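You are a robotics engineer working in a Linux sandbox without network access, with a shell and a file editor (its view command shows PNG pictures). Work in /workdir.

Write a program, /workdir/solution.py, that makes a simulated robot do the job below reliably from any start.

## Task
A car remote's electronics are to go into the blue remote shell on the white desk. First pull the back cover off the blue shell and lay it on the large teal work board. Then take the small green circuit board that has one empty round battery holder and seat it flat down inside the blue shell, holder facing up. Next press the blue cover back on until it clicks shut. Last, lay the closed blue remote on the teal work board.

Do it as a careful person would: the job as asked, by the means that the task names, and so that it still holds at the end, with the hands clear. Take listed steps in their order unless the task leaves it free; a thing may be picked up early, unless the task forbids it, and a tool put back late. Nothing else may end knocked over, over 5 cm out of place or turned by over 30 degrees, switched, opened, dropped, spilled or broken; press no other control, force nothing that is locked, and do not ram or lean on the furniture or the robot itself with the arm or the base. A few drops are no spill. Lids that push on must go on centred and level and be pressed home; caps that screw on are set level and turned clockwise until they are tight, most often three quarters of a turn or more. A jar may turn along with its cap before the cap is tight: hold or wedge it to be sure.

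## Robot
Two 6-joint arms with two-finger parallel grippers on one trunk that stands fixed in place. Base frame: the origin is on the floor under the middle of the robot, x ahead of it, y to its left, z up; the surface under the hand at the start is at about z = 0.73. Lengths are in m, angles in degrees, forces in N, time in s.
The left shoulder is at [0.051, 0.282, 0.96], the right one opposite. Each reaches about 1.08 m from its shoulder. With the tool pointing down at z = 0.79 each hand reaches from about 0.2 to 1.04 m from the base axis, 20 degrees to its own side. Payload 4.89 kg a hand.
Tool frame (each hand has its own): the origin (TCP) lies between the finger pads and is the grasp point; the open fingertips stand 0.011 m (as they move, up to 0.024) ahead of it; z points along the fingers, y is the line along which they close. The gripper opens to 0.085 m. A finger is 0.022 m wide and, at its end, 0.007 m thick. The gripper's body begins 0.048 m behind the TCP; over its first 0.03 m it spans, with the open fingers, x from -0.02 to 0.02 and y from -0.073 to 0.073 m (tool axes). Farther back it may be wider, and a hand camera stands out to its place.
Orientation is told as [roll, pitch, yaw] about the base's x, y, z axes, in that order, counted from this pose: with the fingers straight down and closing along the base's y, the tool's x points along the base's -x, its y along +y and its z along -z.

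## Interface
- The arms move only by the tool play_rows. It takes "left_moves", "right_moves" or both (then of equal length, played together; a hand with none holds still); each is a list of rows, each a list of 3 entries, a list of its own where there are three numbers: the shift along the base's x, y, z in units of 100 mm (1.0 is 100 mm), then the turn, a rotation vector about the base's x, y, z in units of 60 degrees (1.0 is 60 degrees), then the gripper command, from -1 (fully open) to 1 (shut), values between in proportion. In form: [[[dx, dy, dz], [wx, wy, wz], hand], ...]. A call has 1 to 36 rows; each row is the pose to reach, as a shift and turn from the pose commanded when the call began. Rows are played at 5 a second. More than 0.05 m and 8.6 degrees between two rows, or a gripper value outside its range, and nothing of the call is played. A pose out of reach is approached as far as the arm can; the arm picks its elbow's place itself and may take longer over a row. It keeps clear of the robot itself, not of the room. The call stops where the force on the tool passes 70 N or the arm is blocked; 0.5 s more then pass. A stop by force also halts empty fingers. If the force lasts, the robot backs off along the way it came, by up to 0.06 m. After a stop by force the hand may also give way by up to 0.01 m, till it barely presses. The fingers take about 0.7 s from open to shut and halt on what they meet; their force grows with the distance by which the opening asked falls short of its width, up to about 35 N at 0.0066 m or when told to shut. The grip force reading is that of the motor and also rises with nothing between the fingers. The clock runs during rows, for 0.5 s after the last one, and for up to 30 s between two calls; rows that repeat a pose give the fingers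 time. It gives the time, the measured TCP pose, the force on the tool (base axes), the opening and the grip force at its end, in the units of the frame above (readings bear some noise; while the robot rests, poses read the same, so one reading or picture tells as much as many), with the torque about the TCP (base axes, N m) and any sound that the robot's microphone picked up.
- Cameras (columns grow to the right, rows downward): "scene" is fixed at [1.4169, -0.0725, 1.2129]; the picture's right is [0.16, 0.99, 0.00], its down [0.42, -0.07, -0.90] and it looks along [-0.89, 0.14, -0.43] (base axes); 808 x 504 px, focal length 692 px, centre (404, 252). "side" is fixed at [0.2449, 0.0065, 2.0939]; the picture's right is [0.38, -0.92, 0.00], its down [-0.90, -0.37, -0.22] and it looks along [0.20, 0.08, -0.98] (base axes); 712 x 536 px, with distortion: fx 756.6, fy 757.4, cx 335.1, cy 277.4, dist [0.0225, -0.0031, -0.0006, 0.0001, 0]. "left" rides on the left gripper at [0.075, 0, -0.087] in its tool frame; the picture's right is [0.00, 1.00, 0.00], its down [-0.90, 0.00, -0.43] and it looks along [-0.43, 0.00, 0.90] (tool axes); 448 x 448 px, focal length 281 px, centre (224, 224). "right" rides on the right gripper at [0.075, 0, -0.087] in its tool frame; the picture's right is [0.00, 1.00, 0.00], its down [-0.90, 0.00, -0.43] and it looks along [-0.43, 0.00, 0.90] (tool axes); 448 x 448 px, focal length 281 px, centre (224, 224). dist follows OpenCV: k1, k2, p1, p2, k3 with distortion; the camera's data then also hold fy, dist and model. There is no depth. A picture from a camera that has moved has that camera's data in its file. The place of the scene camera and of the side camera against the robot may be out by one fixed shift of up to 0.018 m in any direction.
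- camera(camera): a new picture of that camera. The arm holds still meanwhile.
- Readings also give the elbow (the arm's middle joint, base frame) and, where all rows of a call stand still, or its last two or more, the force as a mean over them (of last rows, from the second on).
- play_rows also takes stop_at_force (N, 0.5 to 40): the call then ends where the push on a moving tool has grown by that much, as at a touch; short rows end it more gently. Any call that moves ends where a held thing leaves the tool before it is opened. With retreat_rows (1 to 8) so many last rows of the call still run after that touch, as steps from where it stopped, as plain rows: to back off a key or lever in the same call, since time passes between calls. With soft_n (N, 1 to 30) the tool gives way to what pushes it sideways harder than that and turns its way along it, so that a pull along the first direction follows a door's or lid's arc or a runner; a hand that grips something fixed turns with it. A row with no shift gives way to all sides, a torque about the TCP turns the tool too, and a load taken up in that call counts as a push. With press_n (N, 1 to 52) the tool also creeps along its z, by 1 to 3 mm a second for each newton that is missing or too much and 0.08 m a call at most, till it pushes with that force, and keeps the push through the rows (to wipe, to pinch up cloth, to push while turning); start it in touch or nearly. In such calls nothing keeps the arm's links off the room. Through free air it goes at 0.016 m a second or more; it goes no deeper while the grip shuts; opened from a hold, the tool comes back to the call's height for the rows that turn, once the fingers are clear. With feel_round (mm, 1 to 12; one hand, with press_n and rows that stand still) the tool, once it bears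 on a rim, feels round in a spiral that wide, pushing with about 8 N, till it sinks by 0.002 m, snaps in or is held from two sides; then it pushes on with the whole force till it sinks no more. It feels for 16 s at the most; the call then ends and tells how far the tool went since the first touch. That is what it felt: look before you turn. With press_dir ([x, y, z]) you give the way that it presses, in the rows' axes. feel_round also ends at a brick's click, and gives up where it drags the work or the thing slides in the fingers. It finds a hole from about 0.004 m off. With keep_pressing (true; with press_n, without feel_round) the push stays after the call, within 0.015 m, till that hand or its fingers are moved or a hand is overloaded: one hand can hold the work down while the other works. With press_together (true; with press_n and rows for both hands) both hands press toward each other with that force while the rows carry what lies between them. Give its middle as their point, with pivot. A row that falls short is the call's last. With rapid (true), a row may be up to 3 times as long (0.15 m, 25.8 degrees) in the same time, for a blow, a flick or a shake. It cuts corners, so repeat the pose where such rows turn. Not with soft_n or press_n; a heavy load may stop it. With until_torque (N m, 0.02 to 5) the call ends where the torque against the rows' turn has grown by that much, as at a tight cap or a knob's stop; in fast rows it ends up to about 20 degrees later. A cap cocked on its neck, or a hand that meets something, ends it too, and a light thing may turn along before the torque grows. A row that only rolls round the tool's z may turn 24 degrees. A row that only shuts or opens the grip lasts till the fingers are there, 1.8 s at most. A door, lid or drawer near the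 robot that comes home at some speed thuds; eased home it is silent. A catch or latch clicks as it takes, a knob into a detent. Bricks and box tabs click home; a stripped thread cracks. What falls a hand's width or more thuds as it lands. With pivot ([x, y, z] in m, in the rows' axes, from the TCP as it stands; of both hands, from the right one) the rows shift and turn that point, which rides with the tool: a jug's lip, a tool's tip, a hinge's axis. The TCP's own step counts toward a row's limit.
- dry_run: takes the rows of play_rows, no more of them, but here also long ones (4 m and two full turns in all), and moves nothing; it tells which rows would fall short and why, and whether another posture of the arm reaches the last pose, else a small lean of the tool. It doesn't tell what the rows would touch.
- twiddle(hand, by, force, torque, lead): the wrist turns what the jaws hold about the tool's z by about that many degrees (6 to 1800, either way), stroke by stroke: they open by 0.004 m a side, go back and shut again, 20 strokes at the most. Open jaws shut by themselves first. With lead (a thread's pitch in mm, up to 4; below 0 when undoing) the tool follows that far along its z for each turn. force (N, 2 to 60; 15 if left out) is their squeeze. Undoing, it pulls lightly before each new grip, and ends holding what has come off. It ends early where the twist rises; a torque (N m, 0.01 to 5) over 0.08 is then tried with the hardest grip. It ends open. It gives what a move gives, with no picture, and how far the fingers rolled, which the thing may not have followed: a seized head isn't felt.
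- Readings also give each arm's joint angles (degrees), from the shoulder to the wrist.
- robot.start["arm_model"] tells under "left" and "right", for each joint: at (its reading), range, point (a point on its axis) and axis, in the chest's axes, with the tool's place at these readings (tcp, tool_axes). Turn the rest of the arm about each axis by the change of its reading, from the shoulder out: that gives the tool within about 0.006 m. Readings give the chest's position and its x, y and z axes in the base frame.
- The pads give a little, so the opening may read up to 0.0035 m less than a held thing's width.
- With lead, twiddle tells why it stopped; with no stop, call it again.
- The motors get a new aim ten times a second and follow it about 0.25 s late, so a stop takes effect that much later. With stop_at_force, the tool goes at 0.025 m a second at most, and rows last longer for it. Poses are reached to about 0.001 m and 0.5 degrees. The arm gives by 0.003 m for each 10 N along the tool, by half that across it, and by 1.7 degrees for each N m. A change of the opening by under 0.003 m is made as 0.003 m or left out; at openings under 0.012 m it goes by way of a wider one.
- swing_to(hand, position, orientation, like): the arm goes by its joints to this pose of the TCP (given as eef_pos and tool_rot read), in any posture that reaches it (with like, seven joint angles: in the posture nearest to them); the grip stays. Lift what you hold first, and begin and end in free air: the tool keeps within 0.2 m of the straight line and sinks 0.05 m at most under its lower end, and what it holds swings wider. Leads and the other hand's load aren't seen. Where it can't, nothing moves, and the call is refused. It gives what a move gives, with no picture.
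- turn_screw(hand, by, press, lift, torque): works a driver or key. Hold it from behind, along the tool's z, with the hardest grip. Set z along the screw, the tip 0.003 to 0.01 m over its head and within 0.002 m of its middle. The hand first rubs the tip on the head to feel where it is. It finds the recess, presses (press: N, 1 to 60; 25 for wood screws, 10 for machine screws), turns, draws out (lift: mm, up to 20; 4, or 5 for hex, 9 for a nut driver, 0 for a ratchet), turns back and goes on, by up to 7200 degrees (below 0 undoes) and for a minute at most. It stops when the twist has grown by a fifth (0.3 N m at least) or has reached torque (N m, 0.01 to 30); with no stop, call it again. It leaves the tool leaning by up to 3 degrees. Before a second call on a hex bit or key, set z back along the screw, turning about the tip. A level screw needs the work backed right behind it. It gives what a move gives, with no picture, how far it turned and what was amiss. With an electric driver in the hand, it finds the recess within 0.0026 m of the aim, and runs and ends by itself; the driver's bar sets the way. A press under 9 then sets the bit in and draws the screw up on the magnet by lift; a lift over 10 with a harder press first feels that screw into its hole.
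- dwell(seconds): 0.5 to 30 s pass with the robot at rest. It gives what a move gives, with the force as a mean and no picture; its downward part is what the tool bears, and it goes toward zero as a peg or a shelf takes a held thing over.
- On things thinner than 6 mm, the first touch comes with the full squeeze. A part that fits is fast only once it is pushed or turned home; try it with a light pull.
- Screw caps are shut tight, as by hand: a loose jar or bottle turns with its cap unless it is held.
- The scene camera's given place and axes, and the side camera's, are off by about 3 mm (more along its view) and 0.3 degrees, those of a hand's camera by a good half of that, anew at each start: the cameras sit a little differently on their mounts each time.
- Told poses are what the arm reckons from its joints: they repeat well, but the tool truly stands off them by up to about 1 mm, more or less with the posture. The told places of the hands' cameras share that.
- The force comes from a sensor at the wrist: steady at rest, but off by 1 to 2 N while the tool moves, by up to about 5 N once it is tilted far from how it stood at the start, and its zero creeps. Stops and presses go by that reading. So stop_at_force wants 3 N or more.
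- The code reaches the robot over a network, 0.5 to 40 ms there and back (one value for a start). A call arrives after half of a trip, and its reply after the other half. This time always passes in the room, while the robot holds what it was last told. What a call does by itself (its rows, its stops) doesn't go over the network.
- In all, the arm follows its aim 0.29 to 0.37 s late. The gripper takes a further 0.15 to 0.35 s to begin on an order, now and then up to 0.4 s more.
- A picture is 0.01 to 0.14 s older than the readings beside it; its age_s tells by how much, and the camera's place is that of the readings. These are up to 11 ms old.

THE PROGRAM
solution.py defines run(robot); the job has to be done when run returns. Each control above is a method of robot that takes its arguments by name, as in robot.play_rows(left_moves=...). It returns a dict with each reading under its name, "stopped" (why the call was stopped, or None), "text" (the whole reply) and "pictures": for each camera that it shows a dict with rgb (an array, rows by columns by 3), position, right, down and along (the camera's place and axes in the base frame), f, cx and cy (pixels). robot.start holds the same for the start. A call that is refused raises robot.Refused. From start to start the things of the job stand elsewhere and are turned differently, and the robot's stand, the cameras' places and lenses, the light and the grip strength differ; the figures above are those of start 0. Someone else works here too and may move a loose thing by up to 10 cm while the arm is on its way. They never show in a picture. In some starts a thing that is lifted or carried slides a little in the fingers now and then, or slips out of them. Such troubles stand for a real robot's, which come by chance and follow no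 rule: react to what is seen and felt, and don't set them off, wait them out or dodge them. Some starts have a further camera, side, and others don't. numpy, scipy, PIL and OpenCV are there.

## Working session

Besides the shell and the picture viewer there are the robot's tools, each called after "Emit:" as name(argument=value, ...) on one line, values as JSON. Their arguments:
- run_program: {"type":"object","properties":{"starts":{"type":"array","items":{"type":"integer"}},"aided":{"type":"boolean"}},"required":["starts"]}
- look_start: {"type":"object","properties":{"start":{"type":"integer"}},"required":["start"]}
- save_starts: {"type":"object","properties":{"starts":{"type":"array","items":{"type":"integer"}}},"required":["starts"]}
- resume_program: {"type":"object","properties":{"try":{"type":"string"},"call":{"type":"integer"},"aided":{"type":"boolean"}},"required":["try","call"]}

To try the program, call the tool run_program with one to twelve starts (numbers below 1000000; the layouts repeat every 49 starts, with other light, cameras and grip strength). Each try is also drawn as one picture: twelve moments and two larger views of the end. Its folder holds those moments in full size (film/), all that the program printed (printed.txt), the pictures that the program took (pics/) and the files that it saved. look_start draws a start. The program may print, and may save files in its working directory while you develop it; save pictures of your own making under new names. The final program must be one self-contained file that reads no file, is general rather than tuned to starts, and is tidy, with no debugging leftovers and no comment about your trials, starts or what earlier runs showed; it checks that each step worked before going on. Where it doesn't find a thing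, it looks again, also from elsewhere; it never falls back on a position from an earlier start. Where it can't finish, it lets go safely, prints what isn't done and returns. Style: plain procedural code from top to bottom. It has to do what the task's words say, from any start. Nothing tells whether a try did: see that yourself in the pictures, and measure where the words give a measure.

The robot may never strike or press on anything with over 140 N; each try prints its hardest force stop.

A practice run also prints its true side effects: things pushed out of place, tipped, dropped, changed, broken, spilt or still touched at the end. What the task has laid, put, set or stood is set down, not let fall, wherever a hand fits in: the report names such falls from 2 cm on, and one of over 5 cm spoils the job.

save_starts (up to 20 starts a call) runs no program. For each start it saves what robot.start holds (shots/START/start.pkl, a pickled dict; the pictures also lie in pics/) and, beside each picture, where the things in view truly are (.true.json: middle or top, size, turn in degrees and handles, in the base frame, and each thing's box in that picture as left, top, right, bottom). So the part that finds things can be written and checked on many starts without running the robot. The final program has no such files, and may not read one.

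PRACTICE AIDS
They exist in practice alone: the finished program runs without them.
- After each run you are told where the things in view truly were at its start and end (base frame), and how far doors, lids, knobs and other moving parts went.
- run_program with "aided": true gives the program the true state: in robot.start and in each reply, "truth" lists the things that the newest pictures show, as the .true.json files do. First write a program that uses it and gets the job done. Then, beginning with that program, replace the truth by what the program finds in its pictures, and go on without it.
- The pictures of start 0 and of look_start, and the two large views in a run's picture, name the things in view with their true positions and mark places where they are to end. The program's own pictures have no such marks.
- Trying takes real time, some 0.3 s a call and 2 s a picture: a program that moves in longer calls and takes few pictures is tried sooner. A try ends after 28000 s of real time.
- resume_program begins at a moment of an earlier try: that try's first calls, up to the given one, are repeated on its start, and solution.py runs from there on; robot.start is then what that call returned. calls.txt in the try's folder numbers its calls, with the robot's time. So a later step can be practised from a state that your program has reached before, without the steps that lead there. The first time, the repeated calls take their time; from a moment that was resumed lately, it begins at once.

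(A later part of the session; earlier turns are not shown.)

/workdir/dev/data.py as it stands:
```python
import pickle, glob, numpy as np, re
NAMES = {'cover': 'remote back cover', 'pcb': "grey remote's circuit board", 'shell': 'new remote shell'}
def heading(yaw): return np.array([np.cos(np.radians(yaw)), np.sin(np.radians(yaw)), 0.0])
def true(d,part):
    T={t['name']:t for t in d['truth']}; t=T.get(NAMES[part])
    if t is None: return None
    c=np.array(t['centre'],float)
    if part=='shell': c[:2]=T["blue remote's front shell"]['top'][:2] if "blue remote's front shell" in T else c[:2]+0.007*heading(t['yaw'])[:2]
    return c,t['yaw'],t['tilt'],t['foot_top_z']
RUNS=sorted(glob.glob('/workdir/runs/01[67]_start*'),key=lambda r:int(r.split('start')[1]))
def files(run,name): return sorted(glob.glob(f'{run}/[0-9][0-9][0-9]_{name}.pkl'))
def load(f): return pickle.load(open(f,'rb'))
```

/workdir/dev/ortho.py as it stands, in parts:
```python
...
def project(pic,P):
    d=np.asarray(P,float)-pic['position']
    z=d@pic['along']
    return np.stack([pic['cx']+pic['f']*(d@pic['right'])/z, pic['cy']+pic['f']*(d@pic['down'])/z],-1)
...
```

View /workdir/dev/v.png

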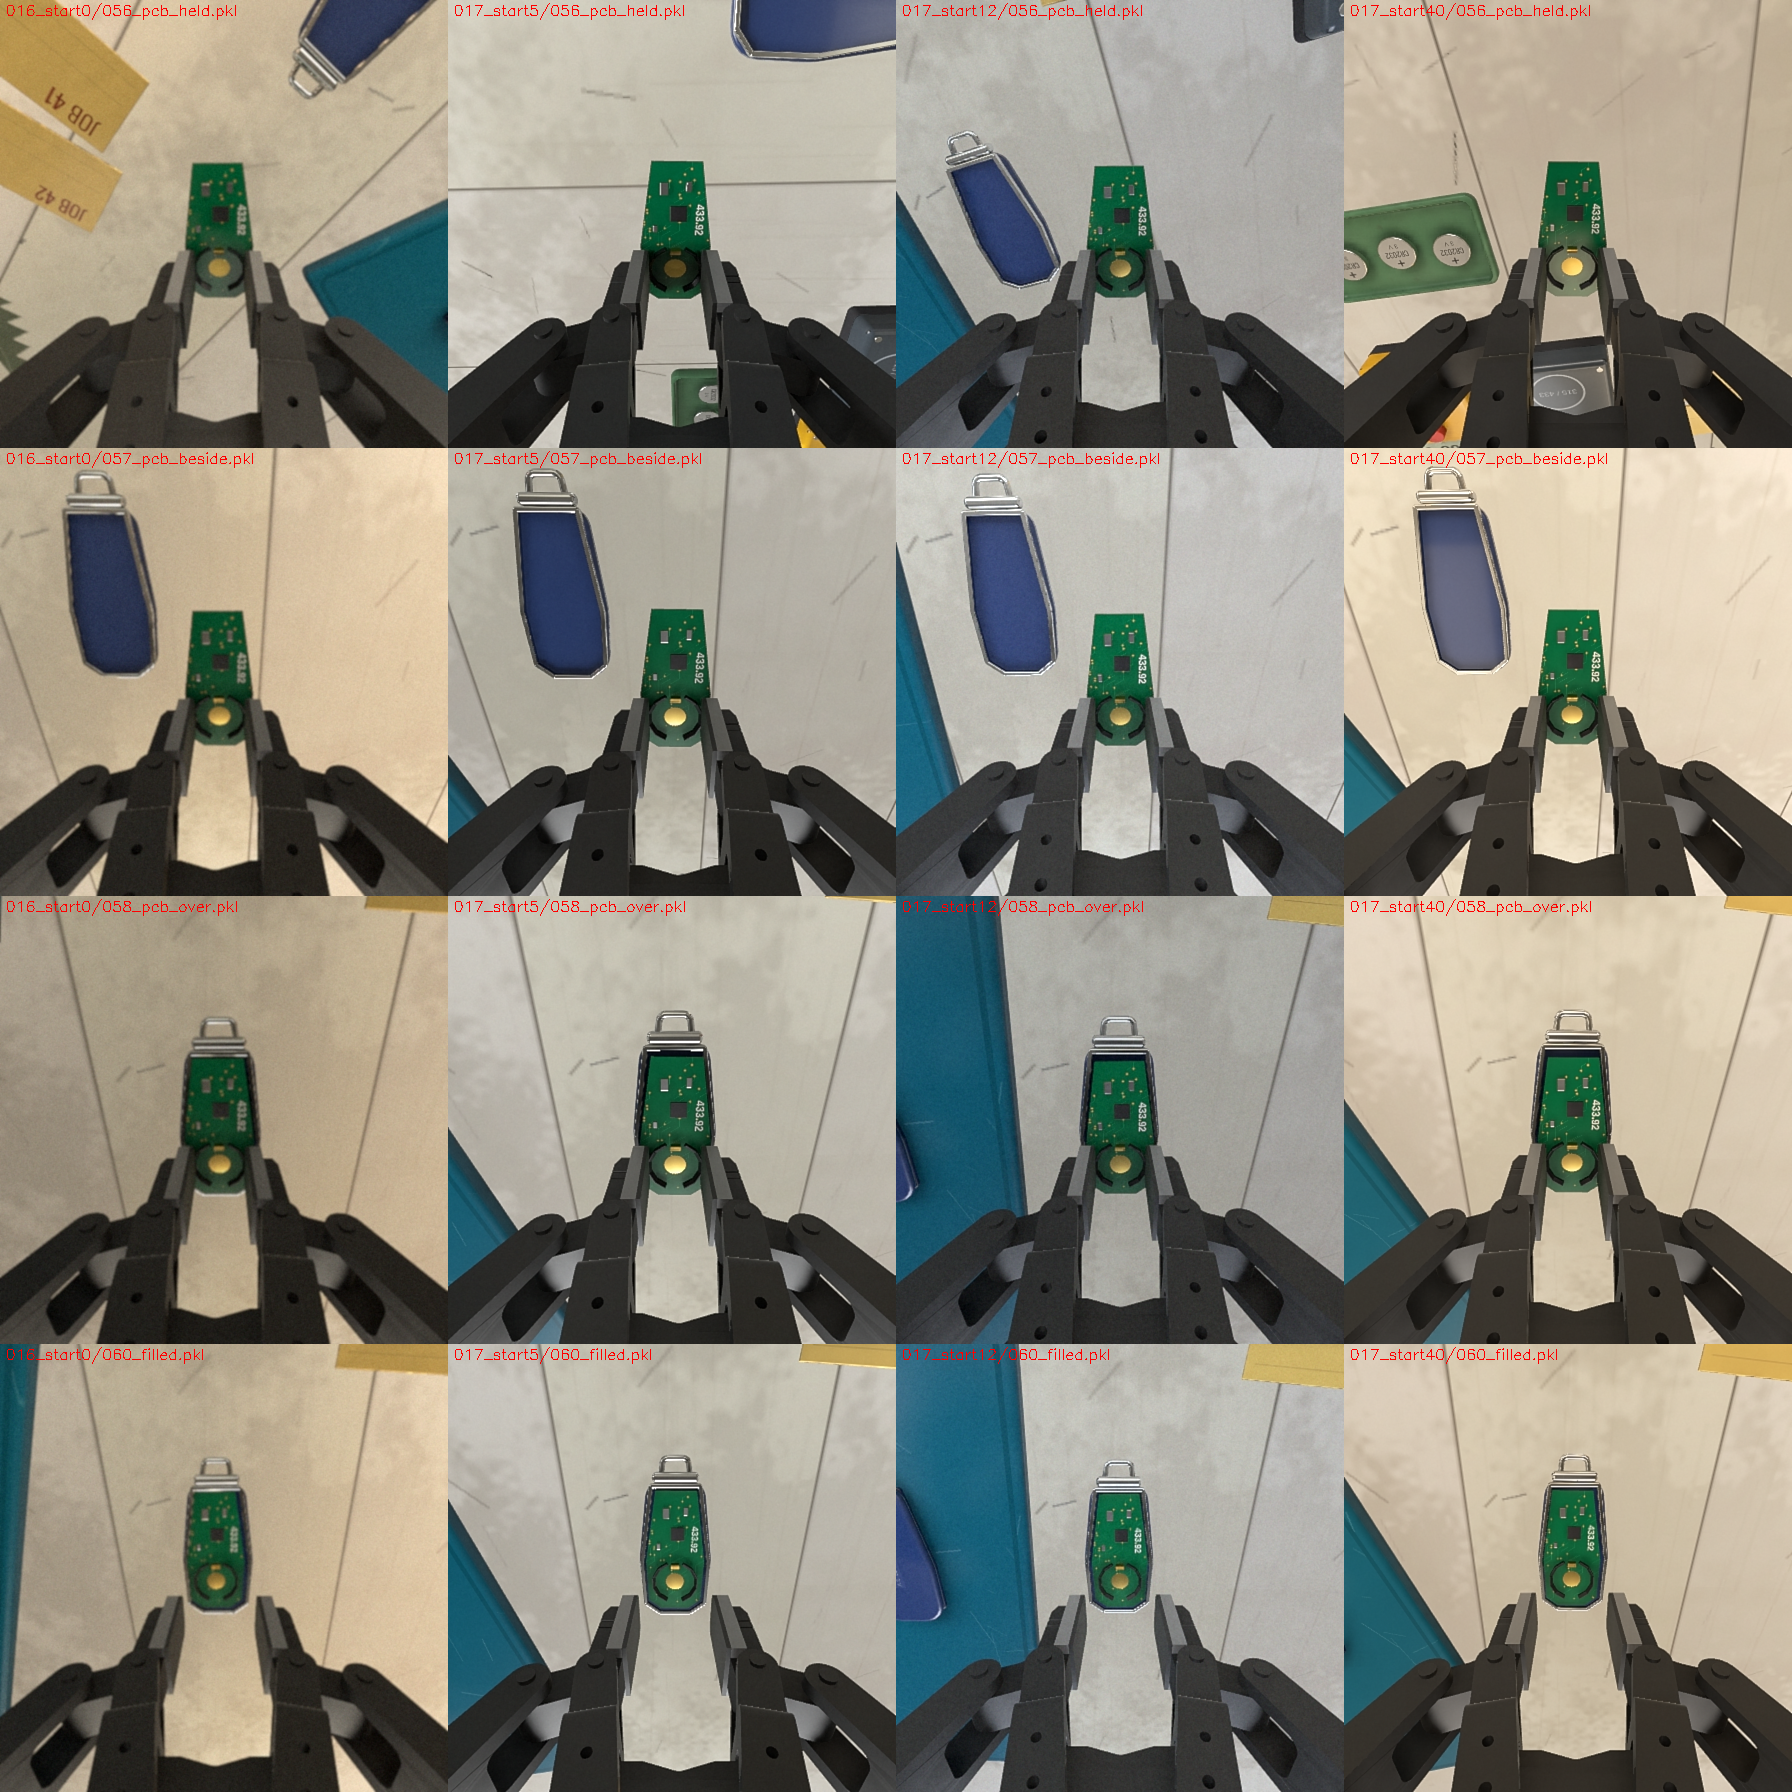

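View /workdir/dev/v2.png

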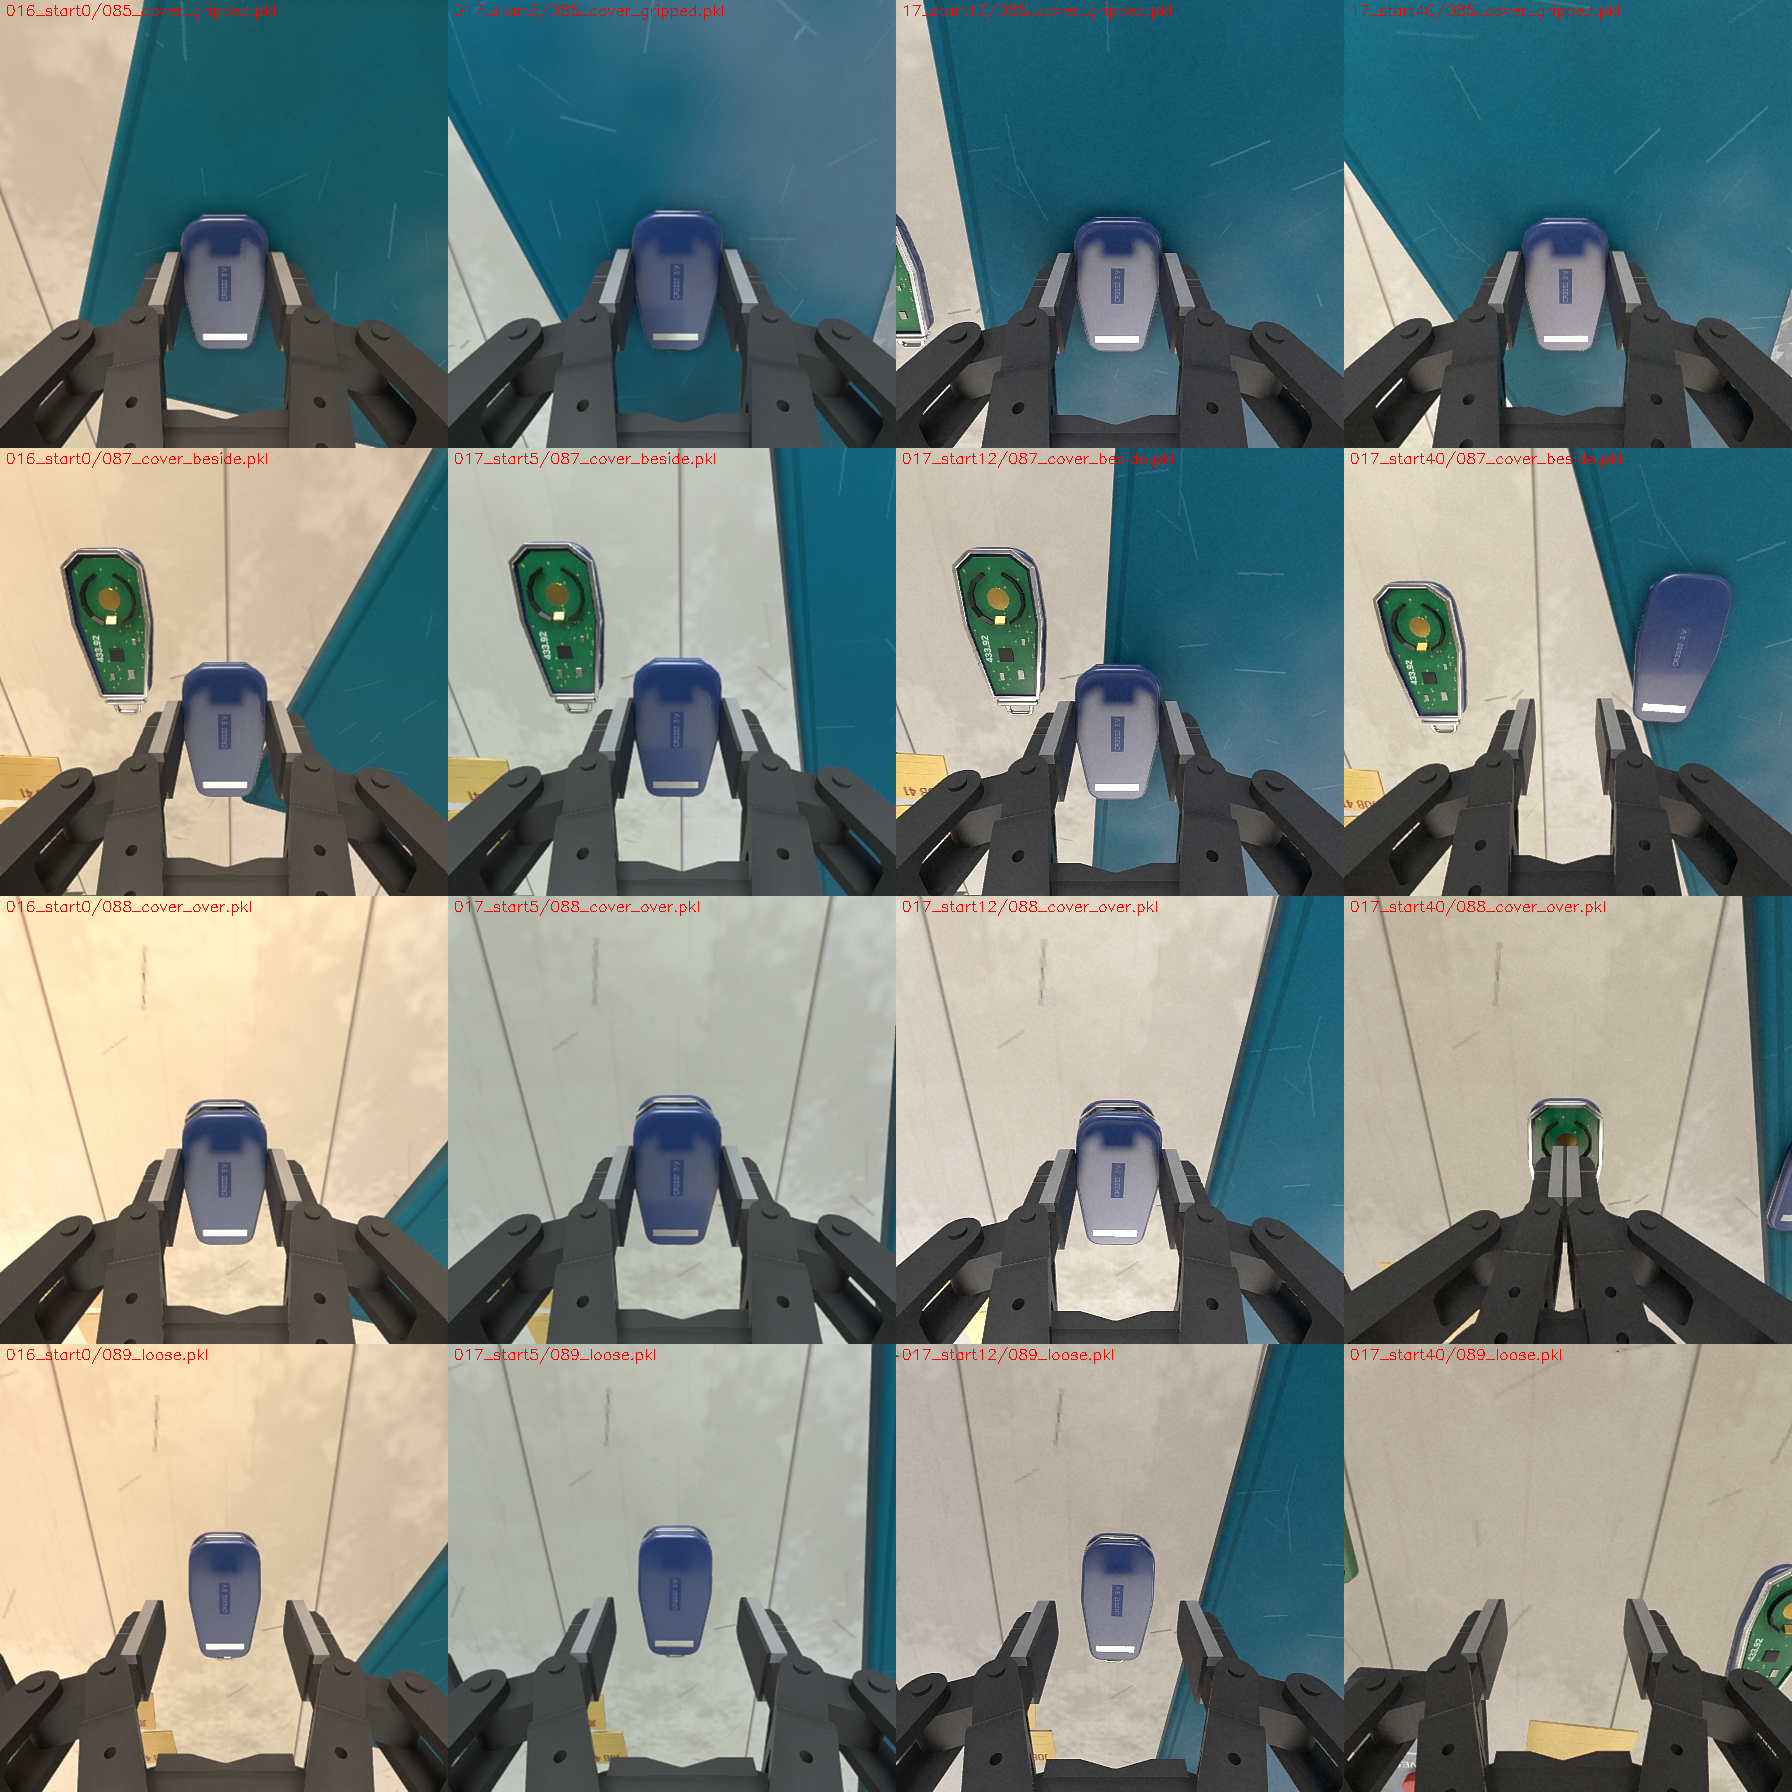

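```bash
cd /workdir; for r in 004 005 006 007 008 009 010 011 012; do echo == $r; grep -v '^$' runs/${r}_start0/printed.txt | cut -c1-210 | head -14; done
```

```text
== 004
[{'name': 'new remote shell', 'centre': [0.587, -0.09, 0.735], 'size': [0.09, 0.04, 0.008], 'yaw': -180.0, 'tilt': 0, 'foot_top_z': [0.73, 0.739]}, {'name': 'work board', 'centre': [0.619, 0.252, 0.736], 'size'
 t=2.2 stopped= None
    left [0.5901, 0.2527, 0.9599] [-0.1, -0.1, 0.1] F [0.0, -0.1, -0.3] T [0.01, 0.01, 0.01] w 0.0853 0.1
    right [0.5799, -0.09, 0.85] [0.0, 0.0, 0.0] F [0.6, -0.1, -0.2] T [0.01, 0.06, 0.01] w 0.0853 0.1
    | right joints allow a turn about the tool's z of: [150.0, -190.0]
dict_keys(['stopped', 'text', 'time_s', 'left_eef_pos', 'left_tool_rot', 'left_contact_force', 'left_mean force', 'left_ft_torque', 'left_gripper_width', 'left_finger_force', 'left_joint angles', 'left_elbow', 
Traceback (most recent call last):
  File "solution.py", line 45, in run
    move('right',[0.58,-0.09,0.785],rot(),hold=2); show(); snap('right','a1')
    ~~~~^^^^^^^^^^^^^^^^^^^^^^^^^^^^^^^^^^^^^^^^^
== 005
 t=2.2 stopped= None
    left [0.5901, 0.253, 0.9599] [-0.1, -0.1, 0.1] F [-0.5, -0.2, -0.3] T [0.02, -0.08, 0.01] w 0.0853 0.1
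    right [0.5801, -0.0899, 0.8498] [0.0, 0.0, 0.0] F [0.6, -0.5, -0.3] T [0.05, 0.06, 0.0] w 0.0853 0.1
    | right joints allow a turn about the tool's z of: [150.0, -190.0]
dict_keys(['stopped', 'text', 'time_s', 'left_eef_pos', 'left_tool_rot', 'left_contact_force', 'left_mean force', 'left_ft_torque', 'left_gripper_width', 'left_finger_force', 'left_joint angles', 'left_elbow', 
 t=3.6 stopped= None
    left [0.5901, 0.2527, 0.9599] [-0.1, -0.1, 0.1] F [-0.1, -0.6, -0.4] T [0.08, 0.0, 0.0] w 0.0853 0.1
    right [0.5799, -0.0897, 0.7851] [0.0, 0.0, 0.0] F [0.4, 0.1, 0.7] T [-0.01, 0.06, 0.04] w 0.0853 0.1
    | right joints allow a turn about the tool's z of: [150.0, -190.0]
 t=5.4 stopped= None
    left [0.5902, 0.2527, 0.9599] [-0.1, -0.1, 0.1] F [-0.2, 0.1, 0.1] T [-0.02, -0.02, 0.01] w 0.0853 0.0
    right [0.6096, -0.0908, 0.7698] [0.0, 25.4, 0.0] F [0.4, 1.0, -0.6] T [-0.19, 0.11, 0.11] w 0.0853 0.0
    | right joints allow a turn about the tool's z of: [160.0, -190.0]
 t=7.0 stopped= None
== 006
table 0.085 [0.4698, -0.15, 0.7408] F [1.2, 0.2, 0.5] w 0.0853 0.2 stopped in row 24 (right hand): the force on the tool changed by as much as was asked; the commanded pose now lies on the row's line, as far al
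   dwell [0.4698, -0.15, 0.7408] F [1.27, 0.22, 0.4] w 0.0853 0.0 None []
table 0.06 [0.47, -0.15, 0.7487] F [-0.1, 0.3, 0.8] w 0.0605 0.1 stopped in row 16 (right hand): the force on the tool changed by as much as was asked; the commanded pose now lies on the row's line, as far alon
   dwell [0.47, -0.15, 0.7487] F [-0.36, -0.1, 0.68] w 0.0605 0.1 None []
table 0.05 [0.4703, -0.1498, 0.7505] F [-0.2, -0.1, -0.5] w 0.0504 0.0 stopped in row 14 (right hand): the force on the tool changed by as much as was asked; the commanded pose now lies on the row's line, as fa
   dwell [0.4703, -0.1498, 0.7505] F [-0.28, 0.16, -0.43] w 0.0504 0.0 None []
table 0.04 [0.4703, -0.1498, 0.7523] F [0.5, -0.4, 1.1] w 0.0403 0.0 stopped in row 13 (right hand): the force on the tool changed by as much as was asked; the commanded pose now lies on the row's line, as far 
   dwell [0.4704, -0.1498, 0.7523] F [0.27, 0.03, 0.71] w 0.0403 0.0 None []
table 0.032 [0.4701, -0.15, 0.7533] F [0.0, 0.0, 0.7] w 0.0324 0.2 stopped in row 11 (right hand): the force on the tool changed by as much as was asked; the commanded pose now lies on the row's line, as far al
   dwell [0.4701, -0.15, 0.7533] F [0.22, -0.01, 0.85] w 0.0324 0.1 None []
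table 0.02 [0.4699, -0.1502, 0.7541] F [-0.5, 0.1, 0.6] w 0.0205 0.0 stopped in row 10 (right hand): the force on the tool changed by as much as was asked; the commanded pose now lies on the row's line, as far 
   dwell [0.4699, -0.1501, 0.7541] F [-0.33, 0.06, 0.57] w 0.0205 0.1 None []
table 0 [0.4702, -0.1503, 0.7539] F [0.1, 0.8, 0.1] w 0.0 26.0 stopped in row 10 (right hand): the force on the tool changed by as much as was asked; the commanded pose now lies on the row's line, as far along 
   dwell [0.4702, -0.1503, 0.7539] F [0.08, 0.67, 0.4] w 0.0 26.3 None []
== 007
0 35 -90 every row is in reach
0 35 90 every row is in reach
0 35 -180 left hand would fall short: row 11, 12 (row 11: joint 6 at its end (1 is at the shoulder); short by 0.026 m and 13.0 degrees; another posture of the arm reaches the last pose)
0 45 -90 left hand would fall short: row 12 (row 12: joint 3 at its end (1 is at the shoulder); short by 0.012 m and 3.0 degrees; no clear posture reaches the last pose from here; it does with the tool turned b
0 45 90 left hand would fall short: row 12 (row 12: joint 3 at its end (1 is at the shoulder); short by 0.02 m and 5.0 degrees; no clear posture reaches the last pose from here; it does with the tool turned by 
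0 45 -180 left hand would fall short: row 11, 12 (row 11: joint 3, 6 at its end (1 is at the shoulder); short by 0.022 m and 9.0 degrees; no clear posture reaches the last pose from here; it does with the tool 
0 55 -90 left hand would fall short: row 11, 12 (row 11: joint 3 at its end (1 is at the shoulder); short by 0.009 m and 2.0 degrees; no clear posture reaches the last pose from here; it does with the tool turn
0 55 90 left hand would fall short: row 11, 12 (row 11: joint 3 at its end (1 is at the shoulder); short by 0.035 m and 9.0 degrees; no clear posture reaches the last pose from here; it does with the tool turne
0 55 -180 left hand would fall short: row 9, 10, 11, 12 (row 9: joint 3 at its end (1 is at the shoulder); short by 0.014 m and 6.0 degrees; no clear posture reaches the last pose from here; it does with the to
30 35 -60 every row is in reach
30 35 120 every row is in reach
30 35 -150 every row is in reach
30 45 -60 every row is in reach
30 45 120 every row is in reach
== 008
[[-9.39692621e-01  2.41844763e-01 -2.41844763e-01]
 [ 3.42020143e-01  6.64463024e-01 -6.64463024e-01]
 [ 1.68998996e-16 -7.07106781e-01 -7.07106781e-01]] [-0.01444798 -0.00753365 -0.02192031]
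above l [0.6372, -0.0822, 0.7715] [-45.0, 0.0, -19.9] F [-2.09, 1.96, -0.4] T [-0.33, -0.23, 0.36] w 0.0 27.9 []
touch l [0.6368, -0.0827, 0.7588] [-45.1, 0.0, -19.9] F [-2.6, 1.7, 0.6] T [-0.18, -0.23, 0.31] w 0.0 28.1 ['stopped in row 15 (left hand): the force on the tool changed by as much as was asked; the ']
[ 0.62235202 -0.09023365  0.73687969]
      new remote shell ([0.586, -0.09, 0.735], 180.0, 1, [0.73, 0.739])
      remote back cover ([0.58, -0.09, 0.742], 180.0, 1, [0.738, 0.746])
press l [0.638, -0.0821, 0.7572] [-46.1, 0.1, -19.9] F [-6.71, 3.68, 25.33] T [-0.4, 0.33, 0.31] w 0.0 28.4 []
[ 0.62355202 -0.08963365  0.73527969]
      new remote shell ([0.588, -0.09, 0.739], 180.0, 10, [0.727, 0.751])
      remote back cover ([0.582, -0.09, 0.748], 180.0, 10, [0.738, 0.758])
at r [0.5947, -0.0901, 0.7623] [0.0, 0.0, 0.0] F [0.61, 0.46, 0.58] T [-0.06, 0.09, 0.04] w 0.0504 0.1 []
at l [0.638, -0.0821, 0.7572] [-46.1, 0.1, -20.0] F [-7.91, 3.65, 31.33] T [-0.44, 0.37, 0.27] w 0.0 28.0 []
== 009
grip r [0.5715, -0.0899, 0.7624] [0.0, 0.0, 0.0] F [-0.59, 0.56, 1.25] T [-0.07, -0.12, 0.02] w 0.0396 34.8 []
up r [0.5719, -0.0899, 0.8022] [0.2, 0.1, 89.7] F [0.55, -0.24, -0.26] T [0.01, 0.09, 0.01] w 0.0396 35.0 []
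      new remote shell ([0.572, -0.075, 0.775], -90.0, 0, [0.77, 0.779])
      remote back cover ([0.572, -0.081, 0.782], -90.0, 0, [0.779, 0.786])
every row is in reach
pre l [0.572, 0.0346, 0.8493] [0.7, 80.0, 90.5] F [-4.74, 2.36, 1.53] T [0.0, -0.12, 0.61] w 0.0605 0.0 []
[1.4, 46.0, 0.0, 117.5, 170.1, 10.0, 96.9]
pre l [0.5735, 0.0112, 0.8149] [-0.5, 79.7, 89.5] F [-6.24, 2.62, -10.56] T [-0.14, -0.12, 0.63] w 0.0605 0.0 ['the left forearm leant on something, up to 60 N', 'hardest press of base, trunk or arm so far: 39 
in l [0.5763, -0.0029, 0.8255] [-4.6, 79.5, 85.4] F [-4.2, 3.0, 0.0] T [-0.11, -0.12, 0.55] w 0.0605 0.0 ['the left forearm leant on something, up to 66 N', 'hardest press of base, trunk or arm so far: 65 N', '
[5.6, 55.2, 0.0, 110.9, 194.0, 11.9, 117.6]
grip l [0.5763, -0.0029, 0.8254] [-4.6, 79.5, 85.4] F [-4.16, 3.0, -0.14] T [-0.14, -0.12, 0.51] w 0.0 27.6 ['hardest press of base, trunk or arm so far: 65 N', 'stops so far: 2']
grip r [0.5719, -0.0899, 0.8023] [0.2, 0.1, 89.7] F [-0.07, 0.32, -0.82] T [-0.05, 0.02, 0.03] w 0.0396 34.3 ['hardest press of base, trunk or arm so far: 65 N', 'stops so far: 2']
      new remote shell ([0.572, -0.075, 0.775], -90.0, 0, [0.77, 0.779])
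      remote back cover ([0.572, -0.081, 0.782], -90.0, 0, [0.779, 0.786])
== 010
grip r [0.5698, -0.0901, 0.7628] [0.0, 0.0, 0.0] F [-0.53, 0.48, 1.22] T [-0.07, -0.07, 0.02] w 0.0396 34.8 []
up r [0.5708, -0.0902, 0.7971] [0.1, 0.0, 54.8] F [0.42, 0.87, 0.36] T [-0.13, 0.02, 0.03] w 0.0396 35.1 []
      new remote shell ([0.581, -0.076, 0.769], -125.0, 0, [0.765, 0.773])
      remote back cover ([0.577, -0.082, 0.777], -125.0, 0, [0.773, 0.78])
pre l [0.6366, 0.0048, 0.8745] [0.5, 72.0, 55.6] F [-3.37, 2.09, 0.87] T [-0.05, -0.15, 0.56] w 0.0605 0.1 []
[7.4, 51.6, 0.0, 67.9, 64.6, 32.6, 30.8]
pre l [0.6244, -0.0118, 0.7893] [-0.9, 71.9, 54.1] F [-3.18, 1.69, 0.62] T [0.08, -0.23, 0.54] w 0.0605 0.1 []
in l [0.5881, -0.0649, 0.7667] [0.1, 71.6, 55.0] F [-2.86, 3.18, 3.34] T [0.15, -0.34, 0.56] w 0.0605 0.0 []
[13.6, 57.7, 0.0, 75.7, 85.7, 28.1, 38.8]
grip l [0.5876, -0.0653, 0.767] [0.3, 71.7, 55.4] F [-3.78, 1.89, 5.13] T [0.4, -0.52, 0.5] w 0.0392 34.4 []
grip r [0.5698, -0.0897, 0.7971] [0.1, 0.0, 54.8] F [0.48, -0.01, -0.72] T [-0.14, 0.02, 0.01] w 0.0396 35.2 []
      new remote shell ([0.58, -0.076, 0.769], -125.0, 0, [0.765, 0.773])
      remote back cover ([0.576, -0.081, 0.777], -125.0, 0, [0.773, 0.78])
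pull r [0.5699, -0.0896, 0.7974] [0.1, 0.1, 54.8] F [1.22, 0.6, -2.94] T [-0.09, 0.07, 0.02] w 0.0396 34.8 []
== 011
grip l [0.57, -0.0905, 0.7629] [-0.1, -0.1, 0.1] F [-0.74, 0.47, 0.49] T [-0.04, -0.1, 0.02] w 0.0396 34.8 []
up l [0.5701, -0.0708, 0.8025] [0.1, 0.2, -55.1] F [0.0, 0.36, -0.49] T [0.04, 0.02, 0.02] w 0.0396 34.8 []
      new remote shell ([0.579, -0.084, 0.774], 125.0, 0, [0.769, 0.778])
      remote back cover ([0.576, -0.079, 0.782], 125.0, 0, [0.778, 0.785])
pre r [0.6344, -0.1613, 0.8721] [-0.2, 65.1, -55.3] F [0.95, -1.25, 1.13] T [-0.05, 0.03, -0.05] w 0.0605 0.1 []
[-4.5, 44.9, 0.0, 76.9, 67.8, 45.6, 27.1]
pre r [0.6188, -0.1389, 0.8003] [0.5, 65.0, -54.4] F [1.49, -1.23, -0.13] T [-0.07, 0.04, 0.03] w 0.0605 0.0 []
in r [0.5868, -0.0948, 0.7744] [0.5, 65.0, -54.4] F [0.68, -1.9, 1.2] T [-0.1, 0.0, -0.05] w 0.0605 0.0 []
[1.0, 49.1, 0.0, 87.4, 86.3, 41.3, 31.8]
grip l [0.5703, -0.0707, 0.8021] [0.1, 0.2, -55.0] F [-0.15, 0.07, -0.54] T [-0.01, -0.01, 0.0] w 0.0396 35.3 []
grip r [0.5868, -0.0949, 0.7744] [0.2, 64.8, -54.7] F [1.03, -1.25, 1.45] T [-0.21, -0.04, 0.06] w 0.0392 34.7 []
      new remote shell ([0.58, -0.084, 0.774], 125.0, 0, [0.769, 0.778])
      remote back cover ([0.576, -0.079, 0.781], 125.0, 0, [0.778, 0.785])
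pull l [0.5698, -0.07, 0.8221] [0.1, 0.2, -55.0] F [-0.5, 0.6, 0.2] T [-0.1, -0.06, 0.0] w 0.0396 35.2 ['heard: pop']
== 012
over r [0.5721, -0.0889, 0.7848] [-0.2, 0.1, 179.7] F [0.7, 0.63, 0.22] T [-0.04, 0.19, 0.02] w 0.0248 34.4 []
      grey remote's circuit board ([0.581, -0.089, 0.762], 179.0, 0, [0.76, 0.764])
      new remote shell ([0.587, -0.089, 0.735], 179.0, 0, [0.73, 0.739])
over r [0.5717, -0.09, 0.7681] [-0.2, 0.1, 179.7] F [0.34, 0.76, 0.32] T [-0.1, 0.02, 0.04] w 0.0248 34.6 []
      grey remote's circuit board ([0.581, -0.09, 0.745], 179.0, 0, [0.743, 0.747])
      new remote shell ([0.587, -0.089, 0.735], 179.0, 0, [0.73, 0.739])
rim r [0.5718, -0.0892, 0.7626] [-0.2, 0.1, 179.7] F [0.7, 0.5, 1.6] T [-0.08, 0.1, 0.02] w 0.0248 34.4 ['stopped in row 9 (right hand): the force on the tool changed by as much as was asked; the ']
      grey remote's circuit board ([0.581, -0.089, 0.74], 179.0, 0, [0.737, 0.742])
      new remote shell ([0.587, -0.089, 0.735], 180.0, 0, [0.73, 0.739])
open r [0.5718, -0.0892, 0.7626] [-0.2, 0.1, 179.7] F [0.38, 0.57, 0.87] T [-0.07, 0.1, 0.03] w 0.0328 0.1 []
      grey remote's circuit board ([0.581, -0.089, 0.738], 179.0, 0, [0.736, 0.74])
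      new remote shell ([0.587, -0.089, 0.735], 180.0, 0, [0.73, 0.739])
pcb top r [0.5858, -0.0887, 0.7641] [-0.2, 0.1, 179.7] F [0.5, 0.6, 2.0] T [-0.07, 0.04, 0.02] w 0.0 24.5 ['stopped in row 11 (right hand): the force on the tool changed by as much as was asked; the']
      grey remote's circuit board ([0.581, -0.089, 0.738], 179.0, 0, [0.736, 0.74])
```

```bash
mkdir -p /workdir/dev && cd /workdir/dev && cat > colors.py <<'EOF'
import sys,cv2; sys.path.insert(0,'/workdir/dev')
from data import *; from ortho import project
np.set_printoptions(precision=2,suppress=True,linewidth=200)
def white(rgb):
    a=rgb.reshape(-1,3).astype(float); mx=a.max(1); mn=a.min(1)
    s=a[(mn>0.62*mx)&(mx<250)&(mx>0.6*np.percentile(mx,90))]
    return np.median(s,0)
def col(pic,P,r=2):
    u=project(pic,P).round().astype(int)
    if (u<r).any() or (u>447-r).any(): return np.full(3,np.nan)
    return np.median(pic['rgb'][u[1]-r:u[1]+r+1,u[0]-r:u[0]+r+1].reshape(-1,3),0)
for run in RUNS:
    print(run.split('/')[-1])
    for i in (0,1,2,3):
        d=load(files(run,'survey')[i]); w=white(d['pic']['rgb']); T={t['name']:t for t in d['truth']}
        out=[]
        for n,off in (('remote back cover',0.015),("grey remote's circuit board",-0.02),('work board',0)):
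            if n in T: out.append(col(d['pic'],np.array(T[n]['centre'])+off*heading(T[n]['yaw']))/w)
        print('  ',d['hand'],w,w/w[1],*out)
EOF
python3 colors.py; python3 -c "
from data import *
d=load(files(RUNS[0],'survey')[0]); print([t['name'] for t in d['truth']]); print({k:v for k,v in d['pic'].items() if k!='rgb'})"
```

```text
016_start0
   right [182. 163. 137.] [1.12 1.   0.84] [0.24 0.31 0.55] [0.21 0.47 0.34] [nan nan nan]
   right [190. 164. 134.] [1.16 1.   0.82] [0.23 0.32 0.6 ] [0.24 0.54 0.41] [nan nan nan]
   left [186. 173. 157.] [1.08 1.   0.91] [0.36 0.45 0.73] [0.33 0.71 0.47] [0.33 0.61 0.73]
   left [222. 202. 174.] [1.1  1.   0.86] [0.27 0.33 0.56] [0.26 0.53 0.4 ] [nan nan nan]
017_start1
   right [153. 143. 132.] [1.07 1.   0.92] [0.4  0.49 0.8 ] [0.22 0.64 0.43] [nan nan nan]
   right [179. 168. 155.] [1.07 1.   0.92] [0.46 0.55 0.83] [0.18 0.64 0.42] [nan nan nan]
   left [175. 165. 153.] [1.06 1.   0.93] [0.37 0.47 0.78] [0.27 0.68 0.48] [0.32 0.61 0.76]
   left [178. 168. 155.] [1.06 1.   0.92] [0.4  0.49 0.8 ] [0.26 0.64 0.45] [nan nan nan]
017_start2
   right [146. 139. 126.] [1.05 1.   0.91] [0.31 0.4  0.65] [0.27 0.52 0.37] [nan nan nan]
   right [164. 156. 142.] [1.05 1.   0.91] [0.26 0.35 0.59] [0.22 0.54 0.37] [nan nan nan]
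   left [194. 186. 170.] [1.04 1.   0.91] [0.25 0.34 0.58] [0.27 0.53 0.36] [0.69 0.74 0.81]
   left [204. 196. 178.] [1.04 1.   0.91] [0.28 0.36 0.6 ] [0.33 0.53 0.4 ] [nan nan nan]
016_start3
   right [193. 186. 175.] [1.04 1.   0.94] [0.32 0.4  0.65] [0.28 0.59 0.43] [nan nan nan]
   right [182. 176. 166.] [1.03 1.   0.94] [0.48 0.55 0.77] [0.38 0.65 0.51] [nan nan nan]
   left [210. 210. 201.] [1.   1.   0.96] [0.32 0.4  0.66] [0.27 0.57 0.41] [0.3  0.51 0.65]
   left [197. 197. 188.] [1.   1.   0.95] [0.33 0.41 0.66] [0.25 0.57 0.4 ] [nan nan nan]
017_start5
   right [166. 162. 151.] [1.02 1.   0.93] [0.3  0.4  0.68] [0.19 0.56 0.38] [nan nan nan]
   right [198. 194. 183.] [1.02 1.   0.94] [0.24 0.32 0.56] [0.2  0.48 0.33] [0.2  0.2  0.19]
   left [183. 187. 178.] [0.98 1.   0.95] [0.26 0.35 0.62] [0.17 0.54 0.36] [0.64 0.7  0.77]
   left [179. 183. 174.] [0.98 1.   0.95] [0.29 0.37 0.63] [0.17 0.51 0.34] [0.65 0.7  0.78]
017_start12
   right [176. 175. 170.] [1.01 1.   0.97] [0.28 0.37 0.64] [0.16 0.52 0.36] [0.31 0.57 0.72]
   right [144. 143. 137.] [1.01 1.   0.96] [0.35 0.46 0.79] [0.18 0.64 0.44] [0.39 0.72 0.91]
   left [210. 197. 186.] [1.07 1.   0.94] [0.31 0.4  0.68] [nan nan nan] [0.3  0.58 0.73]
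   left [217. 208. 195.] [1.04 1.   0.94] [0.3  0.38 0.63] [0.2  0.55 0.37] [0.29 0.55 0.69]
017_start17
   right [189. 193. 189.] [0.98 1.   0.98] [0.31 0.39 0.63] [0.35 0.6  0.49] [nan nan nan]
   right [164. 166. 162.] [0.99 1.   0.98] [0.4  0.48 0.75] [0.49 0.72 0.61] [0.25 0.25 0.26]
   left [220. 211. 197.] [1.04 1.   0.93] [0.26 0.32 0.55] [nan nan nan] [0.26 0.48 0.6 ]
   left [196. 188. 175.] [1.04 1.   0.93] [0.25 0.31 0.53] [0.29 0.29 0.3 ] [0.24 0.46 0.57]
017_start21
   right [186. 187. 177.] [0.99 1.   0.95] [0.2  0.3  0.55] [0.18 0.5  0.33] [0.3  0.5  0.61]
   right [142. 139. 127.] [1.02 1.   0.91] [0.32 0.46 0.82] [0.29 0.71 0.49] [0.37 0.68 0.86]
   left [221. 218. 202.] [1.01 1.   0.93] [0.29 0.38 0.65] [nan nan nan] [0.31 0.56 0.69]
   left [209. 206. 190.] [1.01 1.   0.92] [0.3  0.38 0.66] [0.24 0.58 0.4 ] [0.31 0.55 0.69]
017_start33
   right [207. 202. 187.] [1.02 1.   0.93] [0.32 0.41 0.66] [0.26 0.58 0.4 ] [nan nan nan]
   right [230. 226. 210.] [1.02 1.   0.93] [0.27 0.33 0.55] [0.23 0.5  0.36] [0.21 0.2  0.2 ]
   left [221.  208.5 193. ] [1.06 1.   0.93] [0.24 0.6  0.41] [0.7  0.79 0.88]
   left [237. 230. 214.] [1.03 1.   0.93] [0.3  0.37 0.59] [0.23 0.51 0.36] [0.41 0.53 0.61]
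017_start37
   right [184. 178. 163.] [1.03 1.   0.92] [0.21 0.31 0.59] [0.46 0.67 0.56] [nan nan nan]
   right [208. 203. 189.] [1.02 1.   0.93] [0.21 0.28 0.49] [0.37 0.53 0.44] [0.18 0.17 0.17]
   left [205. 196. 180.] [1.05 1.   0.92] [0.29 0.38 0.64] [0.4  0.4  0.42] [0.29 0.53 0.66]
   left [229. 220. 200.] [1.04 1.   0.91] [0.32 0.4  0.68] [0.5  0.72 0.61] [0.33 0.56 0.71]
017_start40
   right [214. 200. 176.] [1.07 1.   0.88] [0.25 0.33 0.58] [0.14 0.49 0.32] [nan nan nan]
   right [168. 152. 130.] [1.11 1.   0.86] [0.42 0.53 0.88] [0.22 0.7  0.46] [0.8  0.89 0.98]
   left [219. 209. 191.] [1.05 1.   0.91] [0.25 0.34 0.6 ] [nan nan nan] [0.68 0.72 0.8 ]
   left [214. 204. 184.] [1.05 1.   0.9 ] [0.26 0.34 0.61] [0.2  0.51 0.34] [0.74 0.79 0.86]
017_start45
   right [185. 173. 153.] [1.07 1.   0.88] [0.25 0.34 0.61] [0.3  0.46 0.41] [nan nan nan]
   right [158. 147. 130.] [1.07 1.   0.88] [0.29 0.41 0.73] [0.27 0.54 0.43] [0.18 0.18 0.16]
   left [215. 200. 175.] [1.07 1.   0.88] [0.22 0.33 0.62] [0.15 0.43 0.3 ] [0.28 0.54 0.69]
   left [199. 187. 163.] [1.06 1.   0.87] [0.25 0.34 0.62] [0.15 0.43 0.29] [0.28 0.53 0.69]
['new remote shell', 'work board', "grey remote's circuit board", "blue remote's front shell", 'open plastic bag', 'remote back cover', 'plastic job tag', 'signal tester button', 'small plastic bag', 'plastic job tag', 'signal tester', 'small plastic bag', 'coin cell', 'cell tester button', 'bag of spare parts', 'coin cell']
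{'position': array([ 0.57  , -0.1496,  1.1032]), 'right': array([-6.0e-04,  1.0e+00, -4.3e-03]), 'down': array([0.9828, 0.0014, 0.1846]), 'along': array([ 0.1846, -0.0041, -0.9828]), 'f': 281.2, 'cx': 224.0, 'cy': 224.0, 'age_s': 0.116}
```

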